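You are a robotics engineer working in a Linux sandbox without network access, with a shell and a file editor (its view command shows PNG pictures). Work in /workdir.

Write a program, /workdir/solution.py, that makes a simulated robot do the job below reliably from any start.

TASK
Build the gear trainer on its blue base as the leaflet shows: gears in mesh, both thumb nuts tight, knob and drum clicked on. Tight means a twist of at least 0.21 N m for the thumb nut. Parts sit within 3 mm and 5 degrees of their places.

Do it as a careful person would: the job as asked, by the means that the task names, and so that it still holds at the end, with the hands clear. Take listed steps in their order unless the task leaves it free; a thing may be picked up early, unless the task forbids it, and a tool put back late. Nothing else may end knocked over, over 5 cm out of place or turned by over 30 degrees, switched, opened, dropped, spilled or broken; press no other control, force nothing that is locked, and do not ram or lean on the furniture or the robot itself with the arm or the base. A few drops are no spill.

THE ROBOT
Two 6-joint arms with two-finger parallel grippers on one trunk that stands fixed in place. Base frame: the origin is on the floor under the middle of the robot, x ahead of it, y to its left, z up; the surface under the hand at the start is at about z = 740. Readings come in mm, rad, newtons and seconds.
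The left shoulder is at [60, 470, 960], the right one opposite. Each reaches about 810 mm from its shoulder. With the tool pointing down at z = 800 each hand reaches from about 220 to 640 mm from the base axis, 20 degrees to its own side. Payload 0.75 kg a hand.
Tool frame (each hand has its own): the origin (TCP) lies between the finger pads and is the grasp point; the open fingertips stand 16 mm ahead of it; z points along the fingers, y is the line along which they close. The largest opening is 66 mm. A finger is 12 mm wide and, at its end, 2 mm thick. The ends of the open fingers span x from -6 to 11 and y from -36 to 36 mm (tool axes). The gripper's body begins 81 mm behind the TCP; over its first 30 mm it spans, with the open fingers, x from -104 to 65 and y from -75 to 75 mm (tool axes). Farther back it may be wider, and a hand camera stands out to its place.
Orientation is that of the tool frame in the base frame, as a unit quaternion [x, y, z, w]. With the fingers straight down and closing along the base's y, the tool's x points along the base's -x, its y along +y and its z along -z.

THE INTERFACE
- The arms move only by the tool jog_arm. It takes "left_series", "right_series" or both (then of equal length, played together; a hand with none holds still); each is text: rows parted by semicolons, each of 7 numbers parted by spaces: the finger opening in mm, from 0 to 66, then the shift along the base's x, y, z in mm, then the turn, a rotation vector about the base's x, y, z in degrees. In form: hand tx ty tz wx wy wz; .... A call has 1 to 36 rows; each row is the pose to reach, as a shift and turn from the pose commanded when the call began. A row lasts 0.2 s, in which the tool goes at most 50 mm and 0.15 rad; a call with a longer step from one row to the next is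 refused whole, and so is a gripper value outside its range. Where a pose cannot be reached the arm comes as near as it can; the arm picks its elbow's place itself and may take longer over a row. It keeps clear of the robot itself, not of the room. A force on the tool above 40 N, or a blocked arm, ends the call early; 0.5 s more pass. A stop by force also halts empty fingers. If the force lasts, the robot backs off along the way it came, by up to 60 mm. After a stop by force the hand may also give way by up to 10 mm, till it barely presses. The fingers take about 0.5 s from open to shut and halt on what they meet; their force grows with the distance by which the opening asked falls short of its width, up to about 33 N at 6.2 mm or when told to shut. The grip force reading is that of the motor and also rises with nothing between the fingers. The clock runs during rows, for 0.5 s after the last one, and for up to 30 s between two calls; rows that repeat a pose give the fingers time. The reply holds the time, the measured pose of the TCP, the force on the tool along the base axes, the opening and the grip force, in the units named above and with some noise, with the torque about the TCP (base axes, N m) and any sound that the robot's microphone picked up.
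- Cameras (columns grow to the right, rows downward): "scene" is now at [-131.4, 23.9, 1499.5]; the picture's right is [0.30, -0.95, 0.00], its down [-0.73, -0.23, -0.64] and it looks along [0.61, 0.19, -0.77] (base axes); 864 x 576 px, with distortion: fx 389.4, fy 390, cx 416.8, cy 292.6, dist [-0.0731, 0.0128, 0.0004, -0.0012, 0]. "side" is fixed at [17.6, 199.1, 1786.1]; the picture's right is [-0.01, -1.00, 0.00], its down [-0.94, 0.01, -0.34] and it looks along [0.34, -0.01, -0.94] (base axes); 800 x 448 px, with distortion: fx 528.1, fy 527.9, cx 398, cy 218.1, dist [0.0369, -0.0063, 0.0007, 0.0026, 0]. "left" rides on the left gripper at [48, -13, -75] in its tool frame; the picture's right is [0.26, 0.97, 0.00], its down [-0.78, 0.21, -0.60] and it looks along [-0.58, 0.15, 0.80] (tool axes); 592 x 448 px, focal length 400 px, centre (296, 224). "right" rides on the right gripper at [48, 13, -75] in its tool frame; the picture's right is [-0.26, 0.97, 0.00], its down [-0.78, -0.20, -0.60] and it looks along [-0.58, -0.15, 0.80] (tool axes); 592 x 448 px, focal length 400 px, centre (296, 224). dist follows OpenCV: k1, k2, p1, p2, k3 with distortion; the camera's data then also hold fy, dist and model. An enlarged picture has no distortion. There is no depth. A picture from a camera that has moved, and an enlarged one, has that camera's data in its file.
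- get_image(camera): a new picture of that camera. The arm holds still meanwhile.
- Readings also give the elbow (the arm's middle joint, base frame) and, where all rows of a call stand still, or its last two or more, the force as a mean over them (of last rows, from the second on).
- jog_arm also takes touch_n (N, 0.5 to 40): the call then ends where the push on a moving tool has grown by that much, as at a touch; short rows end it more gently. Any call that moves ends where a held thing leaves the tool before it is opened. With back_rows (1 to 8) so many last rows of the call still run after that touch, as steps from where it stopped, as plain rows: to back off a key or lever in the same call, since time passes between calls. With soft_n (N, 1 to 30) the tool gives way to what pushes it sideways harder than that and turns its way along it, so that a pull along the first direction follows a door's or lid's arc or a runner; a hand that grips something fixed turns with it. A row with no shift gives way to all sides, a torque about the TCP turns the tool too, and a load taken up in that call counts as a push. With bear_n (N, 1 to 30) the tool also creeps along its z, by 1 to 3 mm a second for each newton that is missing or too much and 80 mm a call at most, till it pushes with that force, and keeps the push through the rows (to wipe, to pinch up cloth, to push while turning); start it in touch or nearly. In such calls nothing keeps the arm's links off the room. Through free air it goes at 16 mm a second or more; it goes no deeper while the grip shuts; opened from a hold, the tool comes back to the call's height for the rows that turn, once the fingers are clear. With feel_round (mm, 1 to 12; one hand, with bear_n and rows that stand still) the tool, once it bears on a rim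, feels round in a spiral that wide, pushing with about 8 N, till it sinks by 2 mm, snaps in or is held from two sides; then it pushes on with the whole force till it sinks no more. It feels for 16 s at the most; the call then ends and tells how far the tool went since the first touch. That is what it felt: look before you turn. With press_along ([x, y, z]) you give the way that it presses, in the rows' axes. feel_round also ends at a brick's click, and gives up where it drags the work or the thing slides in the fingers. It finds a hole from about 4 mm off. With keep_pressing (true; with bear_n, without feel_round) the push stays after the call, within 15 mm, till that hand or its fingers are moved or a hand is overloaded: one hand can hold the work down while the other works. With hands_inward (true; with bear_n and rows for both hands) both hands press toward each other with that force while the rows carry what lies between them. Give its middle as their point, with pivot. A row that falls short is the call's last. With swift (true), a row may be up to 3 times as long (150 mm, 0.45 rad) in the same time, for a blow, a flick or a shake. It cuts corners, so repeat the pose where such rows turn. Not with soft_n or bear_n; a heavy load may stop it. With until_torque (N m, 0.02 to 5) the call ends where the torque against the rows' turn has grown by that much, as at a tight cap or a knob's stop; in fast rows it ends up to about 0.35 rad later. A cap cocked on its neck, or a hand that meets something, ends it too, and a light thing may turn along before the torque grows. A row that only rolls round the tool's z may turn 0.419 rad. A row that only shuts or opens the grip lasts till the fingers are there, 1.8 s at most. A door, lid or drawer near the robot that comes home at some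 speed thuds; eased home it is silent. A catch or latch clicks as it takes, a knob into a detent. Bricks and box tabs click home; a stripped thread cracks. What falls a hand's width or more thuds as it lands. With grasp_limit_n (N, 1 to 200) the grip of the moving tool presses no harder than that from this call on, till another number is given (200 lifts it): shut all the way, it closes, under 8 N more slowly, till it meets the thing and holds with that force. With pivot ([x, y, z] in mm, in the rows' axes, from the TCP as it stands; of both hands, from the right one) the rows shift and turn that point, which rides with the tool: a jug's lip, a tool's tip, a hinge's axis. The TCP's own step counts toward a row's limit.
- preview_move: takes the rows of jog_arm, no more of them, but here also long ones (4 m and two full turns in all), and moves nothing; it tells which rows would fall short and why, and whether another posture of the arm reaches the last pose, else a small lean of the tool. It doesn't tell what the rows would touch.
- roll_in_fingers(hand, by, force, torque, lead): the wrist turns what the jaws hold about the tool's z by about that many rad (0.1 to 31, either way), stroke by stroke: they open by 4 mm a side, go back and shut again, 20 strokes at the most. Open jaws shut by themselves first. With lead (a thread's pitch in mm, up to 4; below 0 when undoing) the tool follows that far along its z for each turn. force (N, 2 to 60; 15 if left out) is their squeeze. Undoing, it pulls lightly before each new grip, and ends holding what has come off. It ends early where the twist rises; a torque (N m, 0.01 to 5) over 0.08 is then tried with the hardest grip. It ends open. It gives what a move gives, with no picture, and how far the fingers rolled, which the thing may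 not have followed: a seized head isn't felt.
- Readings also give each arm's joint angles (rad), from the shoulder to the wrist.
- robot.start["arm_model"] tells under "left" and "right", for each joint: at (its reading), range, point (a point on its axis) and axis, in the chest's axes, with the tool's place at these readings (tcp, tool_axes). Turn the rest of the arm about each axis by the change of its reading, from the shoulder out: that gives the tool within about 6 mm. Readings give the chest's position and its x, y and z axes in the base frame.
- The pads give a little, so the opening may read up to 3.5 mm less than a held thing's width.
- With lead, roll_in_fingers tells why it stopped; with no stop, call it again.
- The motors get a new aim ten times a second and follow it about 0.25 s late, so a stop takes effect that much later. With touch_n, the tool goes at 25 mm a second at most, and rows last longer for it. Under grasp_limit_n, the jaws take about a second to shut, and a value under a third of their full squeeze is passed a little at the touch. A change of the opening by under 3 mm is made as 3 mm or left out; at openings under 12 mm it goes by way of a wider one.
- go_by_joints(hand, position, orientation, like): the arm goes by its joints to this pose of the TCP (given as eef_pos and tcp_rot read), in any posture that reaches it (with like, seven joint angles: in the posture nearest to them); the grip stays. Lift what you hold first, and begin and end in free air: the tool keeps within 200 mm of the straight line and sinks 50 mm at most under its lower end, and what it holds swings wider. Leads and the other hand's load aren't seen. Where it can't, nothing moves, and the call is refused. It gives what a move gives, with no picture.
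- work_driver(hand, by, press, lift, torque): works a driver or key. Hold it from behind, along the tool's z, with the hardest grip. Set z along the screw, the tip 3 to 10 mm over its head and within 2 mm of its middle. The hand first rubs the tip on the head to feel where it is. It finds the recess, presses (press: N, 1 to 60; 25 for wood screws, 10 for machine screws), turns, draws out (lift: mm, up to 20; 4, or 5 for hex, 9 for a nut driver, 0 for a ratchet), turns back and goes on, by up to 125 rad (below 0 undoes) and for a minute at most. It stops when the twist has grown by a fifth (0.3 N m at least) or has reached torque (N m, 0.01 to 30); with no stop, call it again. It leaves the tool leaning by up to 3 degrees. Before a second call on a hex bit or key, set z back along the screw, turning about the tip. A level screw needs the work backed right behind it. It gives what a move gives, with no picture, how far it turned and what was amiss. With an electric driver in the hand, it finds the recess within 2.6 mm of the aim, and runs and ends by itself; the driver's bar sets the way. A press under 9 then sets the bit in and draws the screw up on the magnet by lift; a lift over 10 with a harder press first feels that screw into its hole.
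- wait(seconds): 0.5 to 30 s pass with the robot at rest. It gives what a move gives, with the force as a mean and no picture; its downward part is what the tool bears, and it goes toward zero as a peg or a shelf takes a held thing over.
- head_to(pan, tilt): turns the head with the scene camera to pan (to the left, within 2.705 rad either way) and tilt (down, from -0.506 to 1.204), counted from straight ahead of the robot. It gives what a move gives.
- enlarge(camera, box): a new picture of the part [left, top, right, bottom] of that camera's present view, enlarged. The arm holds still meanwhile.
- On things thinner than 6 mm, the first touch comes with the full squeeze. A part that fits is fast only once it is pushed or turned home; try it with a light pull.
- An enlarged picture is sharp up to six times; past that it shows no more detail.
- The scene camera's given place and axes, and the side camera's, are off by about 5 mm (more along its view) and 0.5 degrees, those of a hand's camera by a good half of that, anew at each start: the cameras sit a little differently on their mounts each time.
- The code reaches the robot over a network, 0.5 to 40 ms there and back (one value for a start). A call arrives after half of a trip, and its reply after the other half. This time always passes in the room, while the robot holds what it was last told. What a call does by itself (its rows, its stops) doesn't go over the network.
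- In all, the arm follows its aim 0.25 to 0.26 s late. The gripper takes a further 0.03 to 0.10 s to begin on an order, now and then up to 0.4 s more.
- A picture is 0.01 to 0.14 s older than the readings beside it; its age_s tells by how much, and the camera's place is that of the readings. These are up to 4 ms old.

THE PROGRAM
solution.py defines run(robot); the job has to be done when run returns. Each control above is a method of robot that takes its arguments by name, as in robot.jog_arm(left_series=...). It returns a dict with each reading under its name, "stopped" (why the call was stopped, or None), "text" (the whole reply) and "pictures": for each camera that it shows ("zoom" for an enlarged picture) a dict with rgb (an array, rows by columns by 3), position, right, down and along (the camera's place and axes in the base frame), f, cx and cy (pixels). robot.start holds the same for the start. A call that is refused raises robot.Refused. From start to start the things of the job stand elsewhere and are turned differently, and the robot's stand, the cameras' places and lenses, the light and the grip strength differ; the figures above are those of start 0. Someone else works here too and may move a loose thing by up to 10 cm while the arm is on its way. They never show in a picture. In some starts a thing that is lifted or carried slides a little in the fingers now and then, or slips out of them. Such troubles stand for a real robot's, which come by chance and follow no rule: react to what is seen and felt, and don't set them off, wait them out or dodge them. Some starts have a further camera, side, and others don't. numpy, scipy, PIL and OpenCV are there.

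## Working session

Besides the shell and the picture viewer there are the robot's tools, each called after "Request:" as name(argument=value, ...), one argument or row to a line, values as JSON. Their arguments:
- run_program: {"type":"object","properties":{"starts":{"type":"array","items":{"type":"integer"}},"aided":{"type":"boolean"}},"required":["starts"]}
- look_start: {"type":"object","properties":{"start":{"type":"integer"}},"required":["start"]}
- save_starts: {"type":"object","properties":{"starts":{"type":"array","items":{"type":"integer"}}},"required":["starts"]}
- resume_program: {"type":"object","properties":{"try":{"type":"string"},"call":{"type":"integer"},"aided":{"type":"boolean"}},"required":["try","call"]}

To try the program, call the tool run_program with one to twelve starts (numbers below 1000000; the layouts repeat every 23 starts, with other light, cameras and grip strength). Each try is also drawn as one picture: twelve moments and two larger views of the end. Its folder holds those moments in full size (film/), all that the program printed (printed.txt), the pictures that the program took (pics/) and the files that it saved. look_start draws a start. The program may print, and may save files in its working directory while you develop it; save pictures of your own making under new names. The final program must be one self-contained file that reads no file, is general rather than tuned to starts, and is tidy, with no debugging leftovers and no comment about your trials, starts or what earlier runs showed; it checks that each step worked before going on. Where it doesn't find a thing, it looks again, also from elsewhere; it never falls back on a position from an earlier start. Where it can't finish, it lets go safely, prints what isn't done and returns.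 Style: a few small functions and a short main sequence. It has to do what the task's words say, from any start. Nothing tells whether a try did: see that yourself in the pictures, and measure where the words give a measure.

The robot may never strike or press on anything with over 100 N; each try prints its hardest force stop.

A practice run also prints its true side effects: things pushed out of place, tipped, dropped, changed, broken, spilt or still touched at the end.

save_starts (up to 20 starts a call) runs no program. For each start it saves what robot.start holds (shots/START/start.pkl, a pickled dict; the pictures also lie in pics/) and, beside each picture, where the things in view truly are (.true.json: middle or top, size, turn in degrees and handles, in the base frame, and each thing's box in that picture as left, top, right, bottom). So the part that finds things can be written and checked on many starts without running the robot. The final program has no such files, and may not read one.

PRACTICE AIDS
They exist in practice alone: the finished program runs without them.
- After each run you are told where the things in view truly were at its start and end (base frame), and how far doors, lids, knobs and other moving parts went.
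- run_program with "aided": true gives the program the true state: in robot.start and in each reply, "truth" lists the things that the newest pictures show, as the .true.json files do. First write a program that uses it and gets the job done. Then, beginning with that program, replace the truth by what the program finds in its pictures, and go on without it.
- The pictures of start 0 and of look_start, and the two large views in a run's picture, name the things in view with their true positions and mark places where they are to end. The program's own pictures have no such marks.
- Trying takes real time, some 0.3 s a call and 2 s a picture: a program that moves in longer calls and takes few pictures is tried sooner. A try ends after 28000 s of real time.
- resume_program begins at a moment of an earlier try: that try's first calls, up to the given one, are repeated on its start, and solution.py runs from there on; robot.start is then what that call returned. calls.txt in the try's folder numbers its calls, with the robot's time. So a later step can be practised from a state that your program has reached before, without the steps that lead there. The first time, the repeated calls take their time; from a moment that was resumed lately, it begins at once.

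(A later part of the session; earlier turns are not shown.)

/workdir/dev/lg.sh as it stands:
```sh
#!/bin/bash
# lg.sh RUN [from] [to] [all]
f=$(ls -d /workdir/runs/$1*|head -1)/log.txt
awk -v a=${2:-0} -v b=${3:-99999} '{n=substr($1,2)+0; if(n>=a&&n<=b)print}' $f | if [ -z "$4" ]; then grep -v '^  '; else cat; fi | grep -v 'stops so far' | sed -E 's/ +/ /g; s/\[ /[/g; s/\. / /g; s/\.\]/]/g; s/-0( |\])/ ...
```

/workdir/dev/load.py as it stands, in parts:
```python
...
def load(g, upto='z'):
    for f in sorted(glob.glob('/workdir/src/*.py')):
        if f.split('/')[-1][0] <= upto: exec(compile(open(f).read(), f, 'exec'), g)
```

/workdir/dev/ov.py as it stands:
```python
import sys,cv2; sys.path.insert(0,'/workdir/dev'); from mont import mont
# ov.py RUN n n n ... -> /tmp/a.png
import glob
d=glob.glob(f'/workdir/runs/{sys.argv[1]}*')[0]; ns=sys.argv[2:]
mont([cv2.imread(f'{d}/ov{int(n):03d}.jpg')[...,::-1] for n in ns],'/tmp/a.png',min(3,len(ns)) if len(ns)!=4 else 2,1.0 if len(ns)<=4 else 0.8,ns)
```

View /workdir/runs/043_start38/film.png

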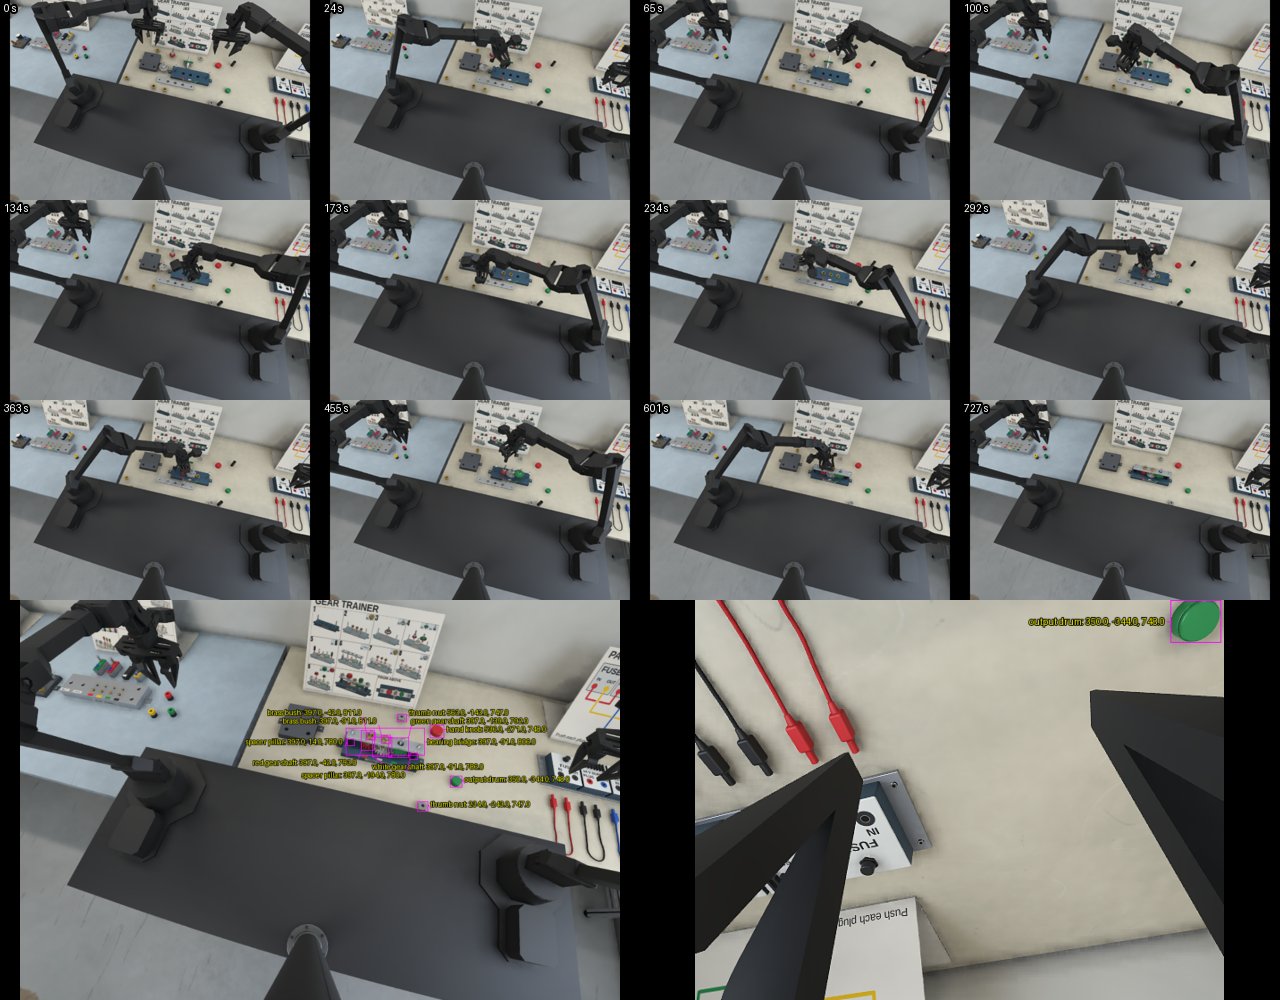

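```bash
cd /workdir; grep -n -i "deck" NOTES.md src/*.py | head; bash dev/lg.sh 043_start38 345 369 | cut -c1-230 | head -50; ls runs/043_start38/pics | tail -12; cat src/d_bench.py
```

```text
src/b_shapes.py:19:        self.deck = None                      # height of a flat top that parts can fall on
src/b_things.py:8:    shape.deck = z
src/d_bench.py:194:            known = [thing for thing in self.things if not thing.shape.deck or (thing.shape, colour) == (RACK, "grey")]
src/d_bench.py:209:        decks = [thing for thing in covers if thing.shape.deck]
src/d_bench.py:210:        floors = [TABLE] + [TABLE + thing.shape.deck for thing in decks]
src/d_bench.py:213:        return [match for match, floor in matches if match.thing and top_at(decks, match.thing.heart) > floor - 1
src/f_plan.py:33:        heights[:140] = 835                 # the robot's own deck
c346 t649 sight left base span 2.38 rough 0.75 score 0.81 n 100 tilt 0.04 off [-0.2 -0.2 0.1 0 0 0 ] [ov128 n346]
c346 t649 sight left bush span 12.85 rough 0.60 score 0.68 n 71 tilt 0.50 off [0.2 -0.1 0.7 0.1 0.5 0 ] [ov129 n346]
c346 t649 sight left bush span 12.85 rough 0.36 score 0.30 n 96 tilt 179.83 off [0.2 -0.1 3.2 0 0.2 0 ] [ov130 n346]
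c346 t649 DONE bush 0.20 0.75 0.49
c346 t649 CHECKPOINT 11 cpu 54.38
c346 t649 LEG bush -48.00 [218 271 750.9] tilt 0.06 left 5.03 last lean 40.06 slack 18
c348 t655 sight left bush span 20 rough 0.70 score 0.64 n 93 tilt 0.07 off [1.2 -1.8 0 0 0 0 ] [ov131 n348]
c348 t655 sight left bush span 20 rough 0.45 score 0.28 n 142 tilt 179.93 off [-1.4 1.7 0.1 0 0 0 ] [ov132 n348]
c350 t658 sight left bush span 5.03 rough 0.01 score 0.02 n 73 tilt 0.06 off [0.1 0 0 0 0 0 ] [ov133 n350]
c350 t658 sight left bush span 5.04 rough 0.01 score 0.01 n 114 tilt 179.93 off [-0.1 0 0 0 0 0 ] [ov134 n350]
c350 t658 sight left bush span 37.91 rough 0.06 score 0.02 n 73 tilt 0.11 off [-0.1 0 0.3 0 0 0 ] [ov135 n350]
c350 t658 sight left bush span 37.91 rough 0.05 score 0.02 n 114 tilt 179.63 off [1.9 1.1 0.5 0 0.3 0 ] [ov136 n350]
c350 t658 TROUBLE the bush isn't where it was
c350 t658 CHECKPOINT 11 cpu 60.45
c355 t676 sight right base span 3.05 rough 0.72 score 0.86 n 250 tilt 0.03 off [0.1 0.1 0 0 0 0 ] [ov137 n355]
c355 t676 sight right bush span 12.79 rough 0.12 score 0.18 n 70 tilt 0.05 off [0.1 0 0.7 0 0 0 ] [ov138 n355]
c355 t676 sight right bush span 12.79 rough 0.11 score 0.39 n 55 tilt 179.94 off [-0.1 0.1 -1.1 -0.1 0 0 ] [ov139 n355]
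c355 t676 sight right bush span 37.77 rough 0.68 score 0.52 n 114 tilt 9.76 off [-4.8 37.8 15.8 -9.6 1.5 0.6] [ov140 n355]
c355 t676 sight right bush span 37.77 rough 0.59 score 0.34 n 145 tilt 170.83 off [-4.5 36.9 18.8 -8.6 -3.3 -0.5] [ov141 n355]
c363 t685 look round ['bush'] 0 0
c366 t693 LEG bush -48.00 [181.5 184.4 750.9] tilt 0.02 left inf last lean 179.98 slack 18
c366 t693 TROUBLE no hand can bring the bush to its place
c366 t693 CHECKPOINT 11 cpu 67.14
c366 t693 LEG bush -48.00 [181.5 184.4 750.9] tilt 0.02 left inf last lean 179.98 slack 18
c366 t693 TROUBLE no hand can bring the bush to its place
c366 t693 CHECKPOINT 11 cpu 69.58
c366 t693 LEG bush -48.00 [181.5 184.4 750.9] tilt 0.02 left inf last lean 179.98 slack 18
c366 t693 TROUBLE no hand can bring the bush to its place
c366 t693 CHECKPOINT 11 cpu 72.05
c366 t693 LEG bush -48.00 [181.5 184.4 750.9] tilt 0.02 left inf last lean 179.98 slack 18
c366 t693 TROUBLE no hand can bring the bush to its place
c366 t693 CHECKPOINT 11 cpu 74.55
c366 t693 LEG bush -48.00 [181.5 184.4 750.9] tilt 0.02 left inf last lean 179.98 slack 18
c366 t693 TROUBLE no hand can bring the bush to its place
c366 t693 CHECKPOINT 11 cpu 77.06
c366 t693 LEG bush -48.00 [181.5 184.4 750.9] tilt 0.02 left inf last lean 179.98 slack 18
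c366 t693 TROUBLE no hand can bring the bush to its place
c366 t693 CHECKPOINT 11 cpu 79.64
c366 t693 LEG bush -48.00 [181.5 184.4 750.9] tilt 0.02 left inf last lean 179.98 slack 18
c366 t693 TROUBLE no hand can bring the bush to its place
c366 t693 CHECKPOINT 11 cpu 82.14
c366 t693 LEG bush -48.00 [181.5 184.4 750.9] tilt 0.02 left inf last lean 179.98 slack 18
c366 t693 TROUBLE no hand can bring the bush to its place
c366 t693 CHECKPOINT 11 cpu 84.68
c366 t693 LEG bush -48.00 [181.5 184.4 750.9] tilt 0.02 left inf last lean 179.98 slack 18
c366 t693 TROUBLE no hand can bring the bush to its place
c366 t693 CHECKPOINT 11 cpu 87.24
c366 t693 LEG bush -48.00 [181.5 184.4 750.9] tilt 0.02 left inf last lean 179.98 slack 18
c366 t693 TROUBLE no hand can bring the bush to its place
c369 t727 END real 829.38 cpu 89.98
404_zoom.json
404_zoom.png
405_zoom.json
405_zoom.png
406_zoom.json
406_zoom.png
407_zoom.json
407_zoom.png
410_right.json
410_right.png
414_zoom.json
414_zoom.png
# ---------------------------------------------------------------- the bench

SURE, LIKELY = 0.55, 0.35                       # scores of matches
WORKTOP = np.array([(-250, -520), (330, 440)])  # the trainer's part of the table, from its bolted base


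class Failed(Exception):
    """A step didn't work."""


def top_at(things, points):
    """The height of the highest thing over each of the points, or of the table."""
    heights = np.full(points.shape[:-1], TABLE)
    for thing in things:
        back = inv(thing.frame)
        for planes in thing.shape.solids:
            enters, leaves = pierce(planes, apply(back, points * (1, 1, 0) + 2000 * Z), -back[:3, 2])
            heights = np.where(enters < leaves, np.maximum(heights, 2000 - enters), heights)
    return heights


def lying(shape, tilt, heading, place):
    """A thing at rest on a level surface, with its heart over the given place on that surface."""
    frame = spin(Z, heading) @ spin(X, tilt)
    x, y, _ = apply(frame, shape.heart)
    return Thing(shape, shift(*place - np.array([x, y, apply(frame, shape.corners)[:, 2].min()])) @ frame, True)


def on_ray(view, thing, pixel):
    """The thing shifted level, so that its heart shows at the pixel."""
    return replace(thing, frame=shift(*view.at_height(pixel, thing.heart[2]) - thing.heart) @ thing.frame)


def settle(view, match, blockers, floor=None):
    """Makes a rough match exact: finds a gear's teeth, then fits the pose near to how it lies."""
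    height = match.thing.heart[2] if floor is None else floor
    thing = on_ray(view, replace(match.thing, frame=shift(0, 0, height - match.thing.heart[2]) @ match.thing.frame),
                   view.pixels(match.thing.heart))
    level = thing.tilt < 1 or thing.tilt > 179
    doubt = spread([6, 6, 1, 1, 1, 8] if level else [6, 6, 3, 8, 8, 10])
    if thing.shape in GEARS:
        thing = fit([view], thing, doubt, blockers, reaches=(6, 4)).thing if not level else thing
        thing = best(slide(view, turned, 2.5, blockers) for turned in lookalikes(thing)).thing
        return fit([view], thing, doubt, blockers)
    return best(fit([view], guess, doubt, blockers) for guess in lookalikes(thing))


def overlaps(thing, others):
    """Whether a thing would stand inside one of the others."""
    points = apply(thing.frame, (thing.shape.spots[:, 0] + thing.shape.heart) / 2)
    return any(norm(thing.heart - other.heart) < 15 or any(
        (np.c_[apply(inv(other.frame), points), np.ones(len(points))] @ planes.T < -1).all(1).any()
        for planes in other.shape.solids) for other in others)


def disc(width):
    return cv2.getStructuringElement(cv2.MORPH_ELLIPSE, [int(width) | 1] * 2)


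def outlines(mask):
    return cv2.findContours(mask, cv2.RETR_EXTERNAL, cv2.CHAIN_APPROX_NONE)[0]


def blobs(view, colour, known=()):
    """The middle, long axis and length (pixels) of each patch of a colour that isn't on a known thing."""
    scale = view.scale(view.at_height(view.size / 2, TABLE))
    mask = (view.colour(colour) > 0.4).astype(np.uint8)
    for thing in known:
        for piece in thing.shape.pieces:
            hull = cv2.convexHull(np.clip(view.pixels(apply(thing.frame, piece)), -9999, 9999).astype(np.int32))
            cv2.polylines(cv2.fillConvexPoly(mask, hull, 0), [hull], True, 0, int(2 * scale) + 1)
    mask = cv2.morphologyEx(cv2.morphologyEx(mask, cv2.MORPH_OPEN, disc(2.5 * scale)), cv2.MORPH_CLOSE, disc(3 * scale))
    mask = cv2.drawContours(mask, outlines(mask), -1, 1, -1)
    for outline in outlines(cv2.morphologyEx(mask, cv2.MORPH_OPEN, disc((13 if colour == "grey" else 7) * scale))):
        middle, sides, degrees = cv2.minAreaRect(outline)
        degrees += 90 * (sides[1] > sides[0])
        yield np.array(middle), np.array([np.cos(rad(degrees)), np.sin(rad(degrees))]), max(sides)


def recognise(view, shape, blob, floor, blockers, may_lean):
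    """How well, and in which pose, a shape that rests at the floor's height explains a patch of colour."""
    pixel, axis, length = blob
    ends = view.at_height([pixel, pixel + axis], floor)
    across = np.degrees(np.arctan2(*(ends[1] - ends[0])[1::-1])) + 90
    length, size = length / view.scale(ends[0]), np.ptp(shape.spots[:, 0], axis=0).max()
    span = 35 if shape is BRIDGE else max(12, (length - size) / 2)
    found = Match(None, 0.0)
    leans = [tilt for tilt in range(18, 180, 18) if may_lean and abs(np.subtract(shape.tilts, tilt)).min() > 8]
    for tilt in (*shape.tilts, *leans * (shape is not BRIDGE)) if 0.45 * size < length < size + 75 else ():
        headings = (across + np.arange(-6, 7, 2) if shape is BRIDGE else range(0, 360, 15) if tilt % 180
                    else range(0, 18, 6) if shape.period else [0])
        guesses = [on_ray(view, lying(shape, tilt, heading, floor * Z), pixel) for heading in headings]
        rough = ranked(slide(view, guess, span, blockers) for guess in guesses)
        match = best(with_colour(view, settle(view, match, blockers, guesses[0].heart[2]), blockers)
                     for match in rough[:2])
        trust = (0.9 if tilt and shape not in GEARS else 1) * (0.9 if tilt in leans else 1)
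        found = best([found, replace(match, score=match.score * trust)])
        if found.score > 0.6 and tilt:
            break
    return found


class Bench:
    """What is known about the things on the table, in the frame that the scene camera gives."""

    def __init__(self, robot, arms):
        self.robot, self.arms, self.things = robot, arms, []
        self.ghosts = []            # things that a close look didn't bear out
        self.correction = np.eye(4)
        self.whole = self.table_colour = self.base = self.rack = None

    def find_fixtures(self):
        """Finds the base, turning the head if need be, and then the rack and the leaflet beside it."""
        for pan in (0.0, 0.5, -0.5, None):
            self.whole = self.robot.get_image(camera="scene")["pictures"]["scene"]
            self.table_colour = np.percentile(self.whole["rgb"][200:330, 330:530], 65, axis=(0, 1))
            if self.find_base():
                break
            if pan is None:
                raise Failed("the blue base isn't to be seen")
            self.robot.head_to(pan=pan, tilt=0.85)
        self.rack = self.find_fixture(RACK, (46, 285), (60, 60, 20), 40)
        self.find_fixture(LEAFLET, (215, 30), (150, 330, 300), 110)

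    def zoom(self, middle, half):
        """An enlarged scene picture that holds a box standing on the table."""
        corners = np.array(list(product((-1, 1), (-1, 1), (0, 1)))) * half + (*middle[:2], TABLE)
        view = View(self.whole, self.correction @ camera_frame(self.whole))
        flat = (view.pixels(corners) - view.centre) / view.f
        bend = self.whole.get("dist", [0])[0] * np.minimum((flat ** 2).sum(1, keepdims=True), 1.5)
        pixels = np.clip(flat * (1 + bend) * view.f + view.centre, 0, view.size).astype(int)
        picture = self.robot.enlarge(camera="scene", box=[*pixels.min(0).tolist(), *pixels.max(0).tolist()])
        picture = picture["pictures"]["zoom"]
        return View(picture, self.correction @ camera_frame(picture), self.table_colour)

    def bare_table(self, view):
        """The colour of the table round the base."""
        points = apply(self.base.frame, [(x, y, 0) for x in range(-120, 121, 15) for y in range(-180, 181, 15)])
        points = points[view.inside(view.pixels(points)) & ~hidden(view.eye, points, self.things, 8)]
        return np.median(sample(view.rgb, view.pixels(points)[None])[0], axis=0) + 6

    def find_base(self):
        """Finds the base, and corrects the scene camera's pose by the base's size and levelness."""
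        whole = View(self.whole, camera_frame(self.whole), self.table_colour)
        places = [whole.at_height(pixel, TABLE + PLATE) for pixel, _, length in blobs(whole, "blue") if length > 50]
        for place in sorted(places, key=lambda place: norm(place - (450, 0, TABLE)))[:4]:
            view = self.zoom(place, (70, 170, 90))
            rough = best(slide(view, lying(BASE, 0, heading, place - PLATE * Z), 25) for heading in range(-30, 31, 2))
            match = fit([view], rough.thing, spread([20, 20, 20, 0.5, 0.5, 5]), reaches=(8, 5, 3, 2, 1.5, 1.2))
            if match.score > 0.4:
                seen = match.thing.frame
                foot = view.at_height(view.pixels(seen[:3, 3]), TABLE)
                level = pose(turn_between(seen[:3, 2], Z) @ seen[:3, :3], foot)
                self.correction = level @ inv(seen)
                self.base, view.frame = Thing(BASE, level), self.correction @ view.frame
                self.things.append(self.base)
                self.table_colour = self.bare_table(view)
                break
        return self.base

    def find_fixture(self, shape, near, half, span):
        place = apply(self.base.frame, (*near, 0))
        view = self.zoom(place + (half[0] - 60) * X, np.add(half, (40, 40, 0)))
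        guesses = [Thing(shape, self.base.frame @ shift(*near, 0) @ spin(Z, heading)) for heading in range(-12, 13, 2)]
        rough = best(slide(view, guess, span, [self.base]) for guess in guesses)
        match = settle(view, rough, [self.base], guesses[0].heart[2])
        self.things.append(match.thing)
        return match.thing

    def on_worktop(self, points, margin):
        flat = apply(inv(self.base.frame), points)[..., :2]
        return ((flat > WORKTOP[0] + margin) & (flat < WORKTOP[1] - margin)).all(-1)

    def besides(self, thing):
        return [other for other in self.things if other is not thing]

    def loose(self, shape=None):
        return [thing for thing in self.things if thing.loose and shape in (None, thing.shape)]

    def fixed(self):
        return [thing for thing in self.things if not thing.loose]

    def missing(self, shape):
        return shape.count - sum(thing.shape is shape for thing in self.things)

    def survey(self):
        """Looks for the missing parts in the scene camera's pictures."""
        y = self.base.frame[1, 3]
        self.search([self.zoom((x, y + aside), (140, 165, 70)) for x in (340, 610) for aside in (-310, 0, 310)])

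    def search(self, views, blockers=(), bars=(SURE, LIKELY)):
        """Adds the missing parts that the views show, the clearest first."""
        for least, colour in product(bars, ("brass", "red", "green", "black", "grey")):
            known = [thing for thing in self.things if not thing.shape.deck or (thing.shape, colour) == (RACK, "grey")]
            wanted = any(shape.colour == colour and self.missing(shape) for shape in PARTS)
            patches = [(view, blob) for view in views if wanted for blob in blobs(view, colour, [*known, *blockers])]
            matches = []
            for view, blob in sorted(patches, key=lambda patch: abs(patch[1][0] / patch[0].size - 0.5).max()):
                matches += self.explain(view, blob, colour, [*self.things, *blockers], least < SURE)
                self.accept(matches, SURE)
            self.accept(matches, least)

    def explain(self, view, blob, colour, blockers, may_lean):
        """The matches of the missing parts with a patch of colour."""
        place = view.at_height(blob[0], TABLE)
        covers = [thing for thing in self.things if hidden(view.eye, place[None], [thing], 1)[0]]
        if not self.on_worktop(place, -50) or any(thing.shape.colour == colour for thing in covers):
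            return []
        decks = [thing for thing in covers if thing.shape.deck]
        floors = [TABLE] + [TABLE + thing.shape.deck for thing in decks]
        matches = [(recognise(view, shape, blob, floor, blockers, may_lean), floor) for floor in floors
                   for shape in PARTS if shape.colour == colour and self.missing(shape)]
        return [match for match, floor in matches if match.thing and top_at(decks, match.thing.heart) > floor - 1
                and self.on_worktop(match.thing.heart, -30 if match.thing.shape in GEARS else 2)]

    def accept(self, matches, least):
        for match in ranked(matches):
            if (match.score > least and self.missing(match.thing.shape)
                    and not overlaps(match.thing, self.things + self.ghosts * int(least < SURE))):
                self.things.append(match.thing)
                match.thing.score = match.score  #dev
```

View /workdir/runs/043_start38/pics/410_right.png

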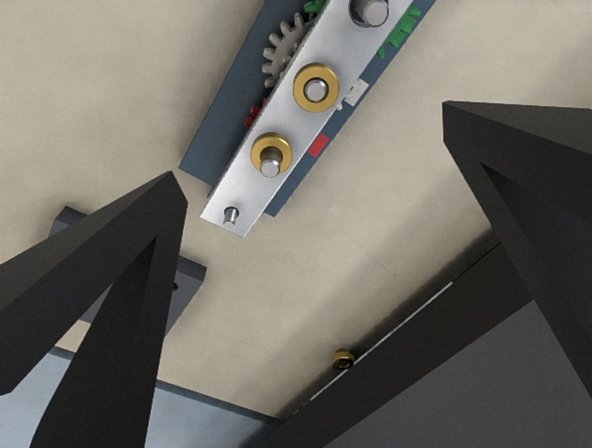

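```bash
cd /workdir; cat runs/043_start38/pics/410_right.json; python dev/ov.py 043_start38 131 133; ls shots | head -40; ls shots/0 shots/0/pics 2>/dev/null
```

```text
{"position": [440.5, -151.3, 1043.1], "right": [-0.8581, -0.5133, -0.0159], "down": [-0.4009, 0.65, 0.6456], "along": [-0.321, 0.5604, -0.7635], "f": 400.0, "cx": 296.0, "cy": 224.0, "age_s": 0.016}# NOTES (dev)
0
1
10
11
2
3
4
5
6
7
8
9
shots/0:
pics
start.pkl

shots/0/pics:
000_left.json
000_left.png
000_left.true.json
000_right.json
000_right.png
000_right.true.json
000_scene.json
000_scene.png
000_scene.true.json
000_side.json
000_side.png
000_side.true.json
```

```bash
cd /workdir; ls runs/043_start38/pics | head -8; python - <<'EOF'
import json, numpy as np
c=json.load(open('/workdir/runs/043_start38/pics/410_right.json'))
def ray(c,u,v): return np.array(c['right'])*(u-c['cx'])/c['f']+np.array(c['down'])*(v-c['cy'])/c['f']+np.array(c['along'])
p=np.array(c['position'])
for name,pts in dict(low=[(498,241),(286,423)],top=[(530,301),(335,441)],table=[(452,283),(290,417)],bush=[(343,358)]).items():
    for z in (740,750,780,800,820,835,850,880):
        print(name,z,[ (p+ray(c,u,v)*(z-p[2])/ray(c,u,v)[2]).round(0)[:2].tolist() for u,v in pts])
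EOF
python - <<'EOF'
import cv2
im=cv2.imread('/workdir/runs/043_start38/pics/410_right.png'); cv2.imwrite('/tmp/a.png', cv2.resize(im[200:,220:],None,fx=3,fy=3,interpolation=cv2.INTER_CUBIC))
EOF
```

```text
000_left.json
000_left.png
000_right.json
000_right.png
000_scene.json
000_scene.png
000_side.json
000_side.png
low 740 [[126.0, -17.0], [98.0, 464.0]]
low 750 [[137.0, -22.0], [110.0, 443.0]]
low 780 [[168.0, -35.0], [143.0, 383.0]]
low 800 [[188.0, -44.0], [166.0, 342.0]]
low 820 [[209.0, -53.0], [189.0, 301.0]]
low 835 [[225.0, -59.0], [206.0, 271.0]]
low 850 [[240.0, -66.0], [222.0, 240.0]]
low 880 [[271.0, -79.0], [256.0, 180.0]]
top 740 [[20.0, 29.0], [-14.0, 479.0]]
top 750 [[34.0, 23.0], [1.0, 458.0]]
top 780 [[75.0, 5.0], [46.0, 396.0]]
top 800 [[103.0, -7.0], [76.0, 354.0]]
top 820 [[131.0, -19.0], [106.0, 313.0]]
top 835 [[152.0, -28.0], [128.0, 282.0]]
top 850 [[172.0, -37.0], [151.0, 250.0]]
top 880 [[214.0, -54.0], [196.0, 188.0]]
table 740 [[119.0, 54.0], [104.0, 440.0]]
table 750 [[130.0, 47.0], [115.0, 421.0]]
table 780 [[162.0, 27.0], [148.0, 362.0]]
table 800 [[183.0, 13.0], [171.0, 323.0]]
table 820 [[204.0, -0.0], [193.0, 284.0]]
table 835 [[220.0, -11.0], [209.0, 255.0]]
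table 850 [[236.0, -21.0], [226.0, 226.0]]
table 880 [[268.0, -41.0], [259.0, 167.0]]
bush 740 [[134.0, 245.0]]
bush 750 [[144.0, 232.0]]
bush 780 [[174.0, 193.0]]
bush 800 [[194.0, 167.0]]
bush 820 [[215.0, 140.0]]
bush 835 [[230.0, 121.0]]
bush 850 [[245.0, 101.0]]
bush 880 [[275.0, 62.0]]
```

View /workdir/start0/pics/000_side.png

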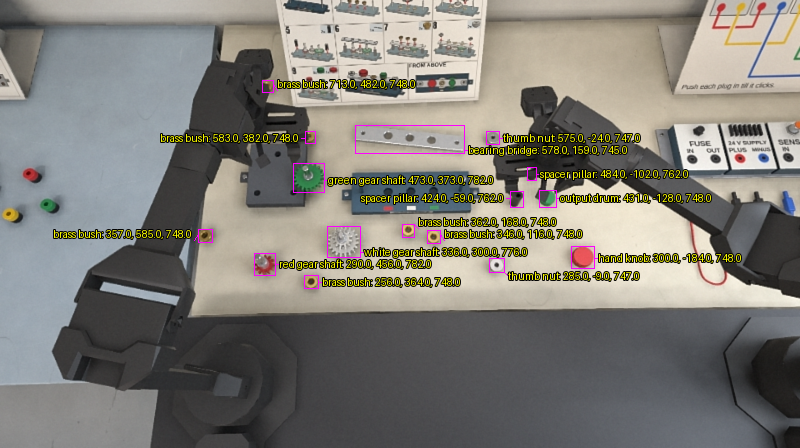

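View /workdir/start0/pics/000_scene.png

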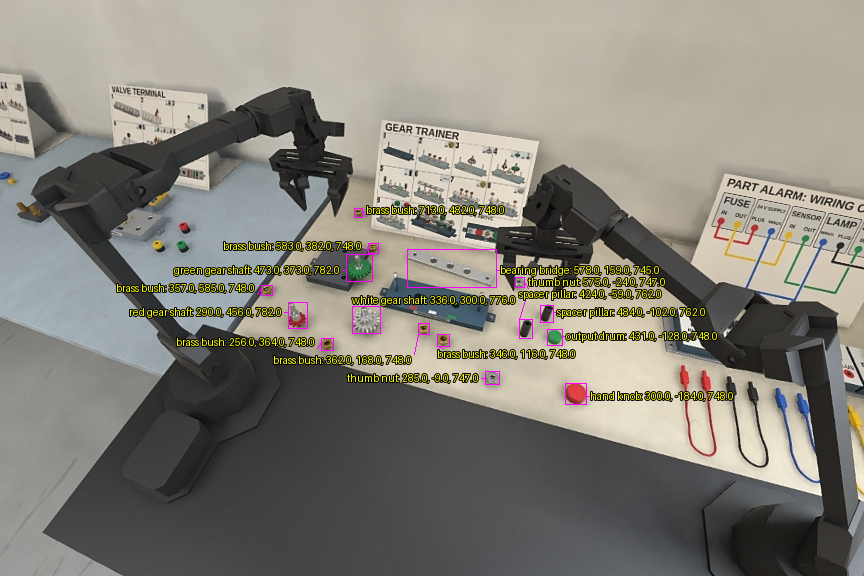

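```bash
cd /workdir; python - <<'EOF'
import json, numpy as np, cv2, glob
from scipy.optimize import least_squares
from scipy.spatial.transform import Rotation as R
def rays(c, px):
    K=np.array([[c['f'],0,c['cx']],[0,c.get('fy',c['f']),c['cy']],[0,0,1]])
    n=cv2.undistortPoints(np.float64(px)[:,None],K,np.array(c.get('dist',[0]*5),float))[:,0]
    return n[:,:1]*c['right']+n[:,1:]*c['down']+np.array(c['along'])
def edge(path, cols, lo, hi):
    im=cv2.imread(path).astype(float).mean(2); out=[]
    for u in cols:
        col=im[:,u-1:u+2].mean(1); d=col[:-2]-col[2:]; a,b=lo(u),hi(u); out.append((u,a+1+d[a:b].argmax()))
    return out
for s in ('0',):
  sc=json.load(open(f'shots/{s}/pics/000_scene.json')); sd=json.load(open(f'shots/{s}/pics/000_side.json'))
  e1=edge(f'shots/{s}/pics/000_scene.png',(350,450,550,650),lambda u:int(383+(u-400)*.26-10),lambda u:int(383+(u-400)*.26+10))
  e2=edge(f'shots/{s}/pics/000_side.png',(350,450,550,650),lambda u:305,lambda u:325)
  print(e1,e2)
  for z in (760,780,800,820,840):
    print(z,[ (np.array(c['position'])+r*(z-c['position'][2])/r[2])[0].round().item() for c,e in((sc,e1),(sd,e2)) for r in rays(c,e)])
c=json.load(open('/workdir/runs/043_start38/pics/410_right.json'))
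P=np.array([(174,174,750),(397,-42,819.5),(397,-91,819.5),(397,14,825),(442,35,756),(352,35,756)],float); px=np.array([(343,358),(271,153),(316,88),(231,212),(179,167),(272,216)],float)
R0=np.array([c['right'],c['down'],c['along']]).T; p0=np.array(c['position'])
def proj(x):
    Q=(P-(p0+x[:3]))@(R.from_rotvec(x[3:]).as_matrix()@R0); return Q[:,:2]/Q[:,2:]*400+(296,224)
x=least_squares(lambda x:np.r_[(proj(x)-px).ravel(),x[:3]/8],np.zeros(6)).x; print(x, (proj(x)-px).round(1))
Rn=R.from_rotvec(x[3:]).as_matrix()@R0; p=p0+x[:3]
for name,pts in dict(low=[(498,241),(286,423)],top=[(530,301),(335,441)],table=[(452,283),(290,417)]).items():
    for z in (740,760,780,800,820,840):
        r=[Rn@np.array([(u-296)/400,(v-224)/400,1]) for u,v in pts]
        print(name,z,[(p+q*(z-p[2])/q[2]).round(0)[:2].tolist() for q in r])
EOF
```

```text
[(350, np.int64(367)), (450, np.int64(396)), (550, np.int64(424)), (650, np.int64(451))] [(350, np.int64(312)), (450, np.int64(310)), (550, np.int64(309)), (650, np.int64(307))]
760 [219.0, 219.0, 219.0, 220.0, 199.0, 200.0, 200.0, 202.0]
780 [209.0, 210.0, 210.0, 210.0, 195.0, 196.0, 196.0, 198.0]
800 [200.0, 200.0, 200.0, 201.0, 192.0, 193.0, 193.0, 195.0]
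820 [191.0, 191.0, 191.0, 191.0, 188.0, 189.0, 189.0, 191.0]
840 [181.0, 181.0, 181.0, 182.0, 185.0, 186.0, 186.0, 188.0]
[ 4.18125606 13.34038148 18.70808682 -0.10939438 -0.0286259   0.02993822] [[-2.3  0.2]
 [ 0.8 -1.5]
 [-2.  -1.5]
 [-0.   5.3]
 [ 1.9 -0.7]
 [ 1.5 -1.7]]
low 740 [[138.0, -48.0], [146.0, 345.0]]
low 760 [[157.0, -54.0], [165.0, 315.0]]
low 780 [[177.0, -60.0], [183.0, 285.0]]
low 800 [[196.0, -65.0], [202.0, 255.0]]
low 820 [[215.0, -71.0], [221.0, 225.0]]
low 840 [[234.0, -76.0], [239.0, 195.0]]
top 740 [[41.0, -9.0], [55.0, 349.0]]
top 760 [[66.0, -17.0], [79.0, 319.0]]
top 780 [[92.0, -25.0], [104.0, 289.0]]
top 800 [[117.0, -33.0], [128.0, 259.0]]
top 820 [[142.0, -41.0], [152.0, 228.0]]
top 840 [[167.0, -49.0], [176.0, 198.0]]
table 740 [[137.0, 18.0], [150.0, 329.0]]
table 760 [[156.0, 8.0], [168.0, 300.0]]
table 780 [[175.0, -2.0], [186.0, 271.0]]
table 800 [[194.0, -11.0], [205.0, 242.0]]
table 820 [[214.0, -21.0], [223.0, 213.0]]
table 840 [[233.0, -31.0], [241.0, 184.0]]
```

View /tmp/a.png

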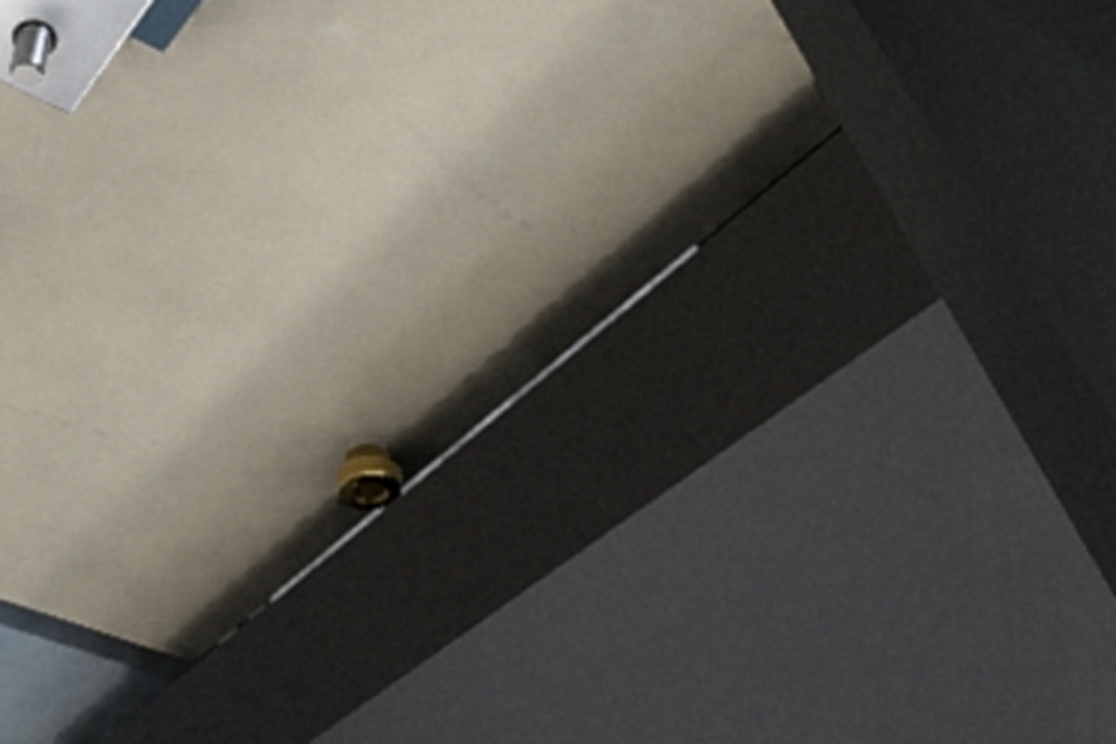

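```bash
cd /workdir; cat dev/ck.py; cat /tmp/p4.py | head -60; ls runs/043_start87/ck* runs/043_start110/ck* runs/043_start64/ck* | head -30; grep -E "LEG white|gripped white|load .* white" runs/043_start{64,87,110}/log.txt | cut -c1-230 | head -20; sed -n 115,141p src/b_shapes.py
```

```text
exec(open('/workdir/dev/views.py').read())
import time
note=lambda *a,**k: None
def bench_at(run,call):
    arms,rest,things,left,_=pickle.load(open(f'/workdir/runs/{run}/ck{call:04d}.pkl','rb'))
    full=lambda t: t and Thing(SH[t[0]],t[1],t[2])
    b=object.__new__(Bench); b.ghosts=[]; vars(b).update(rest,robot=None,things=[full(t) for t in things],arms=[]); b.base,b.rack=b.things[:2]
    for st in arms:
        a=object.__new__(Arm); a.misses=[]; vars(a).update(st,robot=None,reply={st['hand']+'_finger_gap':30},load=full(st['load'])); b.arms.append(a)
    return b,leaflet_steps()[16-left:]
exec(open('/workdir/dev/ck.py').read())
for run,call in (('040_start41',104),('034_start162',199),('034_start168',177),('034_start170',392),('034_start171',177)):
    b,todo=bench_at(run,call); part=todo[0].part(b)
    for t in b.loose(part.shape):
        t0=time.time(); leg=plan(b,t,part.frame); g=leg.grip
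        print(run,t.shape.name,t.heart,t.frame[:3,2],'cost %.1f'%leg.cost,leg.arm.hand,'tip in part',apply(g.tool,TIP),'tool z',leg.tool[:3,2],'yz %.2f'%leg.tool[2,1],'->',leg.target[:3,3],leg.target[:3,2],'%.1fs'%(time.time()-t0))
runs/043_start110/ck0034.pkl
runs/043_start110/ck0062.pkl
runs/043_start110/ck0090.pkl
runs/043_start110/ck0114.pkl
runs/043_start64/ck0033.pkl
runs/043_start64/ck0056.pkl
runs/043_start64/ck0079.pkl
runs/043_start64/ck0102.pkl
runs/043_start64/ck0150.pkl
runs/043_start64/ck0174.pkl
runs/043_start64/ck0185.pkl
runs/043_start64/ck0248.pkl
runs/043_start64/ck0278.pkl
runs/043_start64/ck0308.pkl
runs/043_start64/ck0330.pkl
runs/043_start64/ck0357.pkl
runs/043_start64/ck0403.pkl
runs/043_start64/ck0447.pkl
runs/043_start64/ck0637.pkl
runs/043_start64/ck0737.pkl
runs/043_start64/ck0771.pkl
runs/043_start87/ck0034.pkl
runs/043_start87/ck0054.pkl
runs/043_start87/ck0082.pkl
runs/043_start87/ck0107.pkl
runs/043_start64/log.txt:c102 t195 LEG white gear 0 [718.9  88.7 767.1] tilt 36.17 left 61.90 [412.9  48.6 743.5] lean -54.46 slack 18
runs/043_start64/log.txt:c112 t222 gripped white gear gap 9.70 force 32.60 in tool [  2.9 -22.6  38.6] planned [  3.4 -23.8  39.7]
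runs/043_start64/log.txt:c116 t236 load left white gear first 0.54 score 0.54 off (tool) [-0.   0.  -0.  -0.   0.  -0.2] [ov049 n116]
runs/043_start64/log.txt:c118 t238 load left white gear first 0.55 score 0.55 off (tool) [-0.   0.  -0.  -0.  -0.   0.4] [ov051 n118]
runs/043_start64/log.txt:c123 t245 LEG white gear 0 [412.9  31.3 767.4] tilt 36.00 right 1.25 last lean 21.00 slack 18
runs/043_start64/log.txt:c134 t276 gripped white gear gap 11.00 force 33.00 in tool [20.2  0.3 68. ] planned [19.3  0.  68.1]
runs/043_start64/log.txt:c137 t283 load right white gear first 0.51 score 0.51 off (tool) [ 0.1  0.   0.  -0.  -0.1  0.2] [ov055 n137]
runs/043_start64/log.txt:c139 t285 load right white gear first 0.53 score 0.53 off (tool) [ 0.  0.  0. -0. -0.  0.] [ov057 n139]
runs/043_start87/log.txt:c107 t241 LEG white gear 0 [699.2  90.7 766.6] tilt 34.60 left inf last lean -109.52 slack 18
runs/043_start87/log.txt:c107 t241 LEG white gear 0 [699.2  90.7 766.6] tilt 34.60 left inf last lean -109.52 slack 18
runs/043_start87/log.txt:c107 t241 LEG white gear 0 [699.2  90.7 766.6] tilt 34.60 left inf last lean -109.52 slack 18
runs/043_start87/log.txt:c107 t241 LEG white gear 0 [699.2  90.7 766.6] tilt 34.60 left inf last lean -109.52 slack 18
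runs/043_start87/log.txt:c107 t241 LEG white gear 0 [699.2  90.7 766.6] tilt 34.60 left inf last lean -109.52 slack 18
runs/043_start87/log.txt:c107 t241 LEG white gear 0 [699.2  90.7 766.6] tilt 34.60 left inf last lean -109.52 slack 18
runs/043_start87/log.txt:c107 t241 LEG white gear 0 [699.2  90.7 766.6] tilt 34.60 left inf last lean -109.52 slack 18
runs/043_start87/log.txt:c107 t241 LEG white gear 0 [699.2  90.7 766.6] tilt 34.60 left inf last lean -109.52 slack 18
runs/043_start87/log.txt:c107 t241 LEG white gear 0 [699.2  90.7 766.6] tilt 34.60 left inf last lean -109.52 slack 18
runs/043_start87/log.txt:c107 t241 LEG white gear 0 [699.2  90.7 766.6] tilt 34.60 left inf last lean -109.52 slack 18
runs/043_start87/log.txt:c107 t241 LEG white gear 0 [699.2  90.7 766.6] tilt 34.60 left inf last lean -109.52 slack 18
runs/043_start110/log.txt:c114 t209 LEG white gear 0 [704.2  93.5 766.9] tilt 34.33 left inf last lean -109.47 slack 18
class Thing:
    shape: Shape
    frame: np.ndarray
    loose: bool = False

    @property
    def heart(self):
        return apply(self.frame, self.shape.heart)

    @property
    def tilt(self):
        return angle(self.frame[:3, 2], Z)

    def way_out(self, tool):
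        """The direction in which fingers at the tool's pose come clear of it: up, unless they are under a wheel."""
        under = self.shape in GEARS and (self.tilt > 110 or abs(tool[:3, 1] @ self.frame[:3, 2]) > 0.9)
        return -tool[:3, 2] if under else Z

    def strays(self, other, limit):
        """Whether it lies more than limit mm or degrees from another thing."""
        return max(norm(self.heart - other.heart), angle(self.frame[:3, 2], other.frame[:3, 2])) > limit


def nearest(things, point):
    return min(things, key=lambda thing: norm(thing.heart - point))
```

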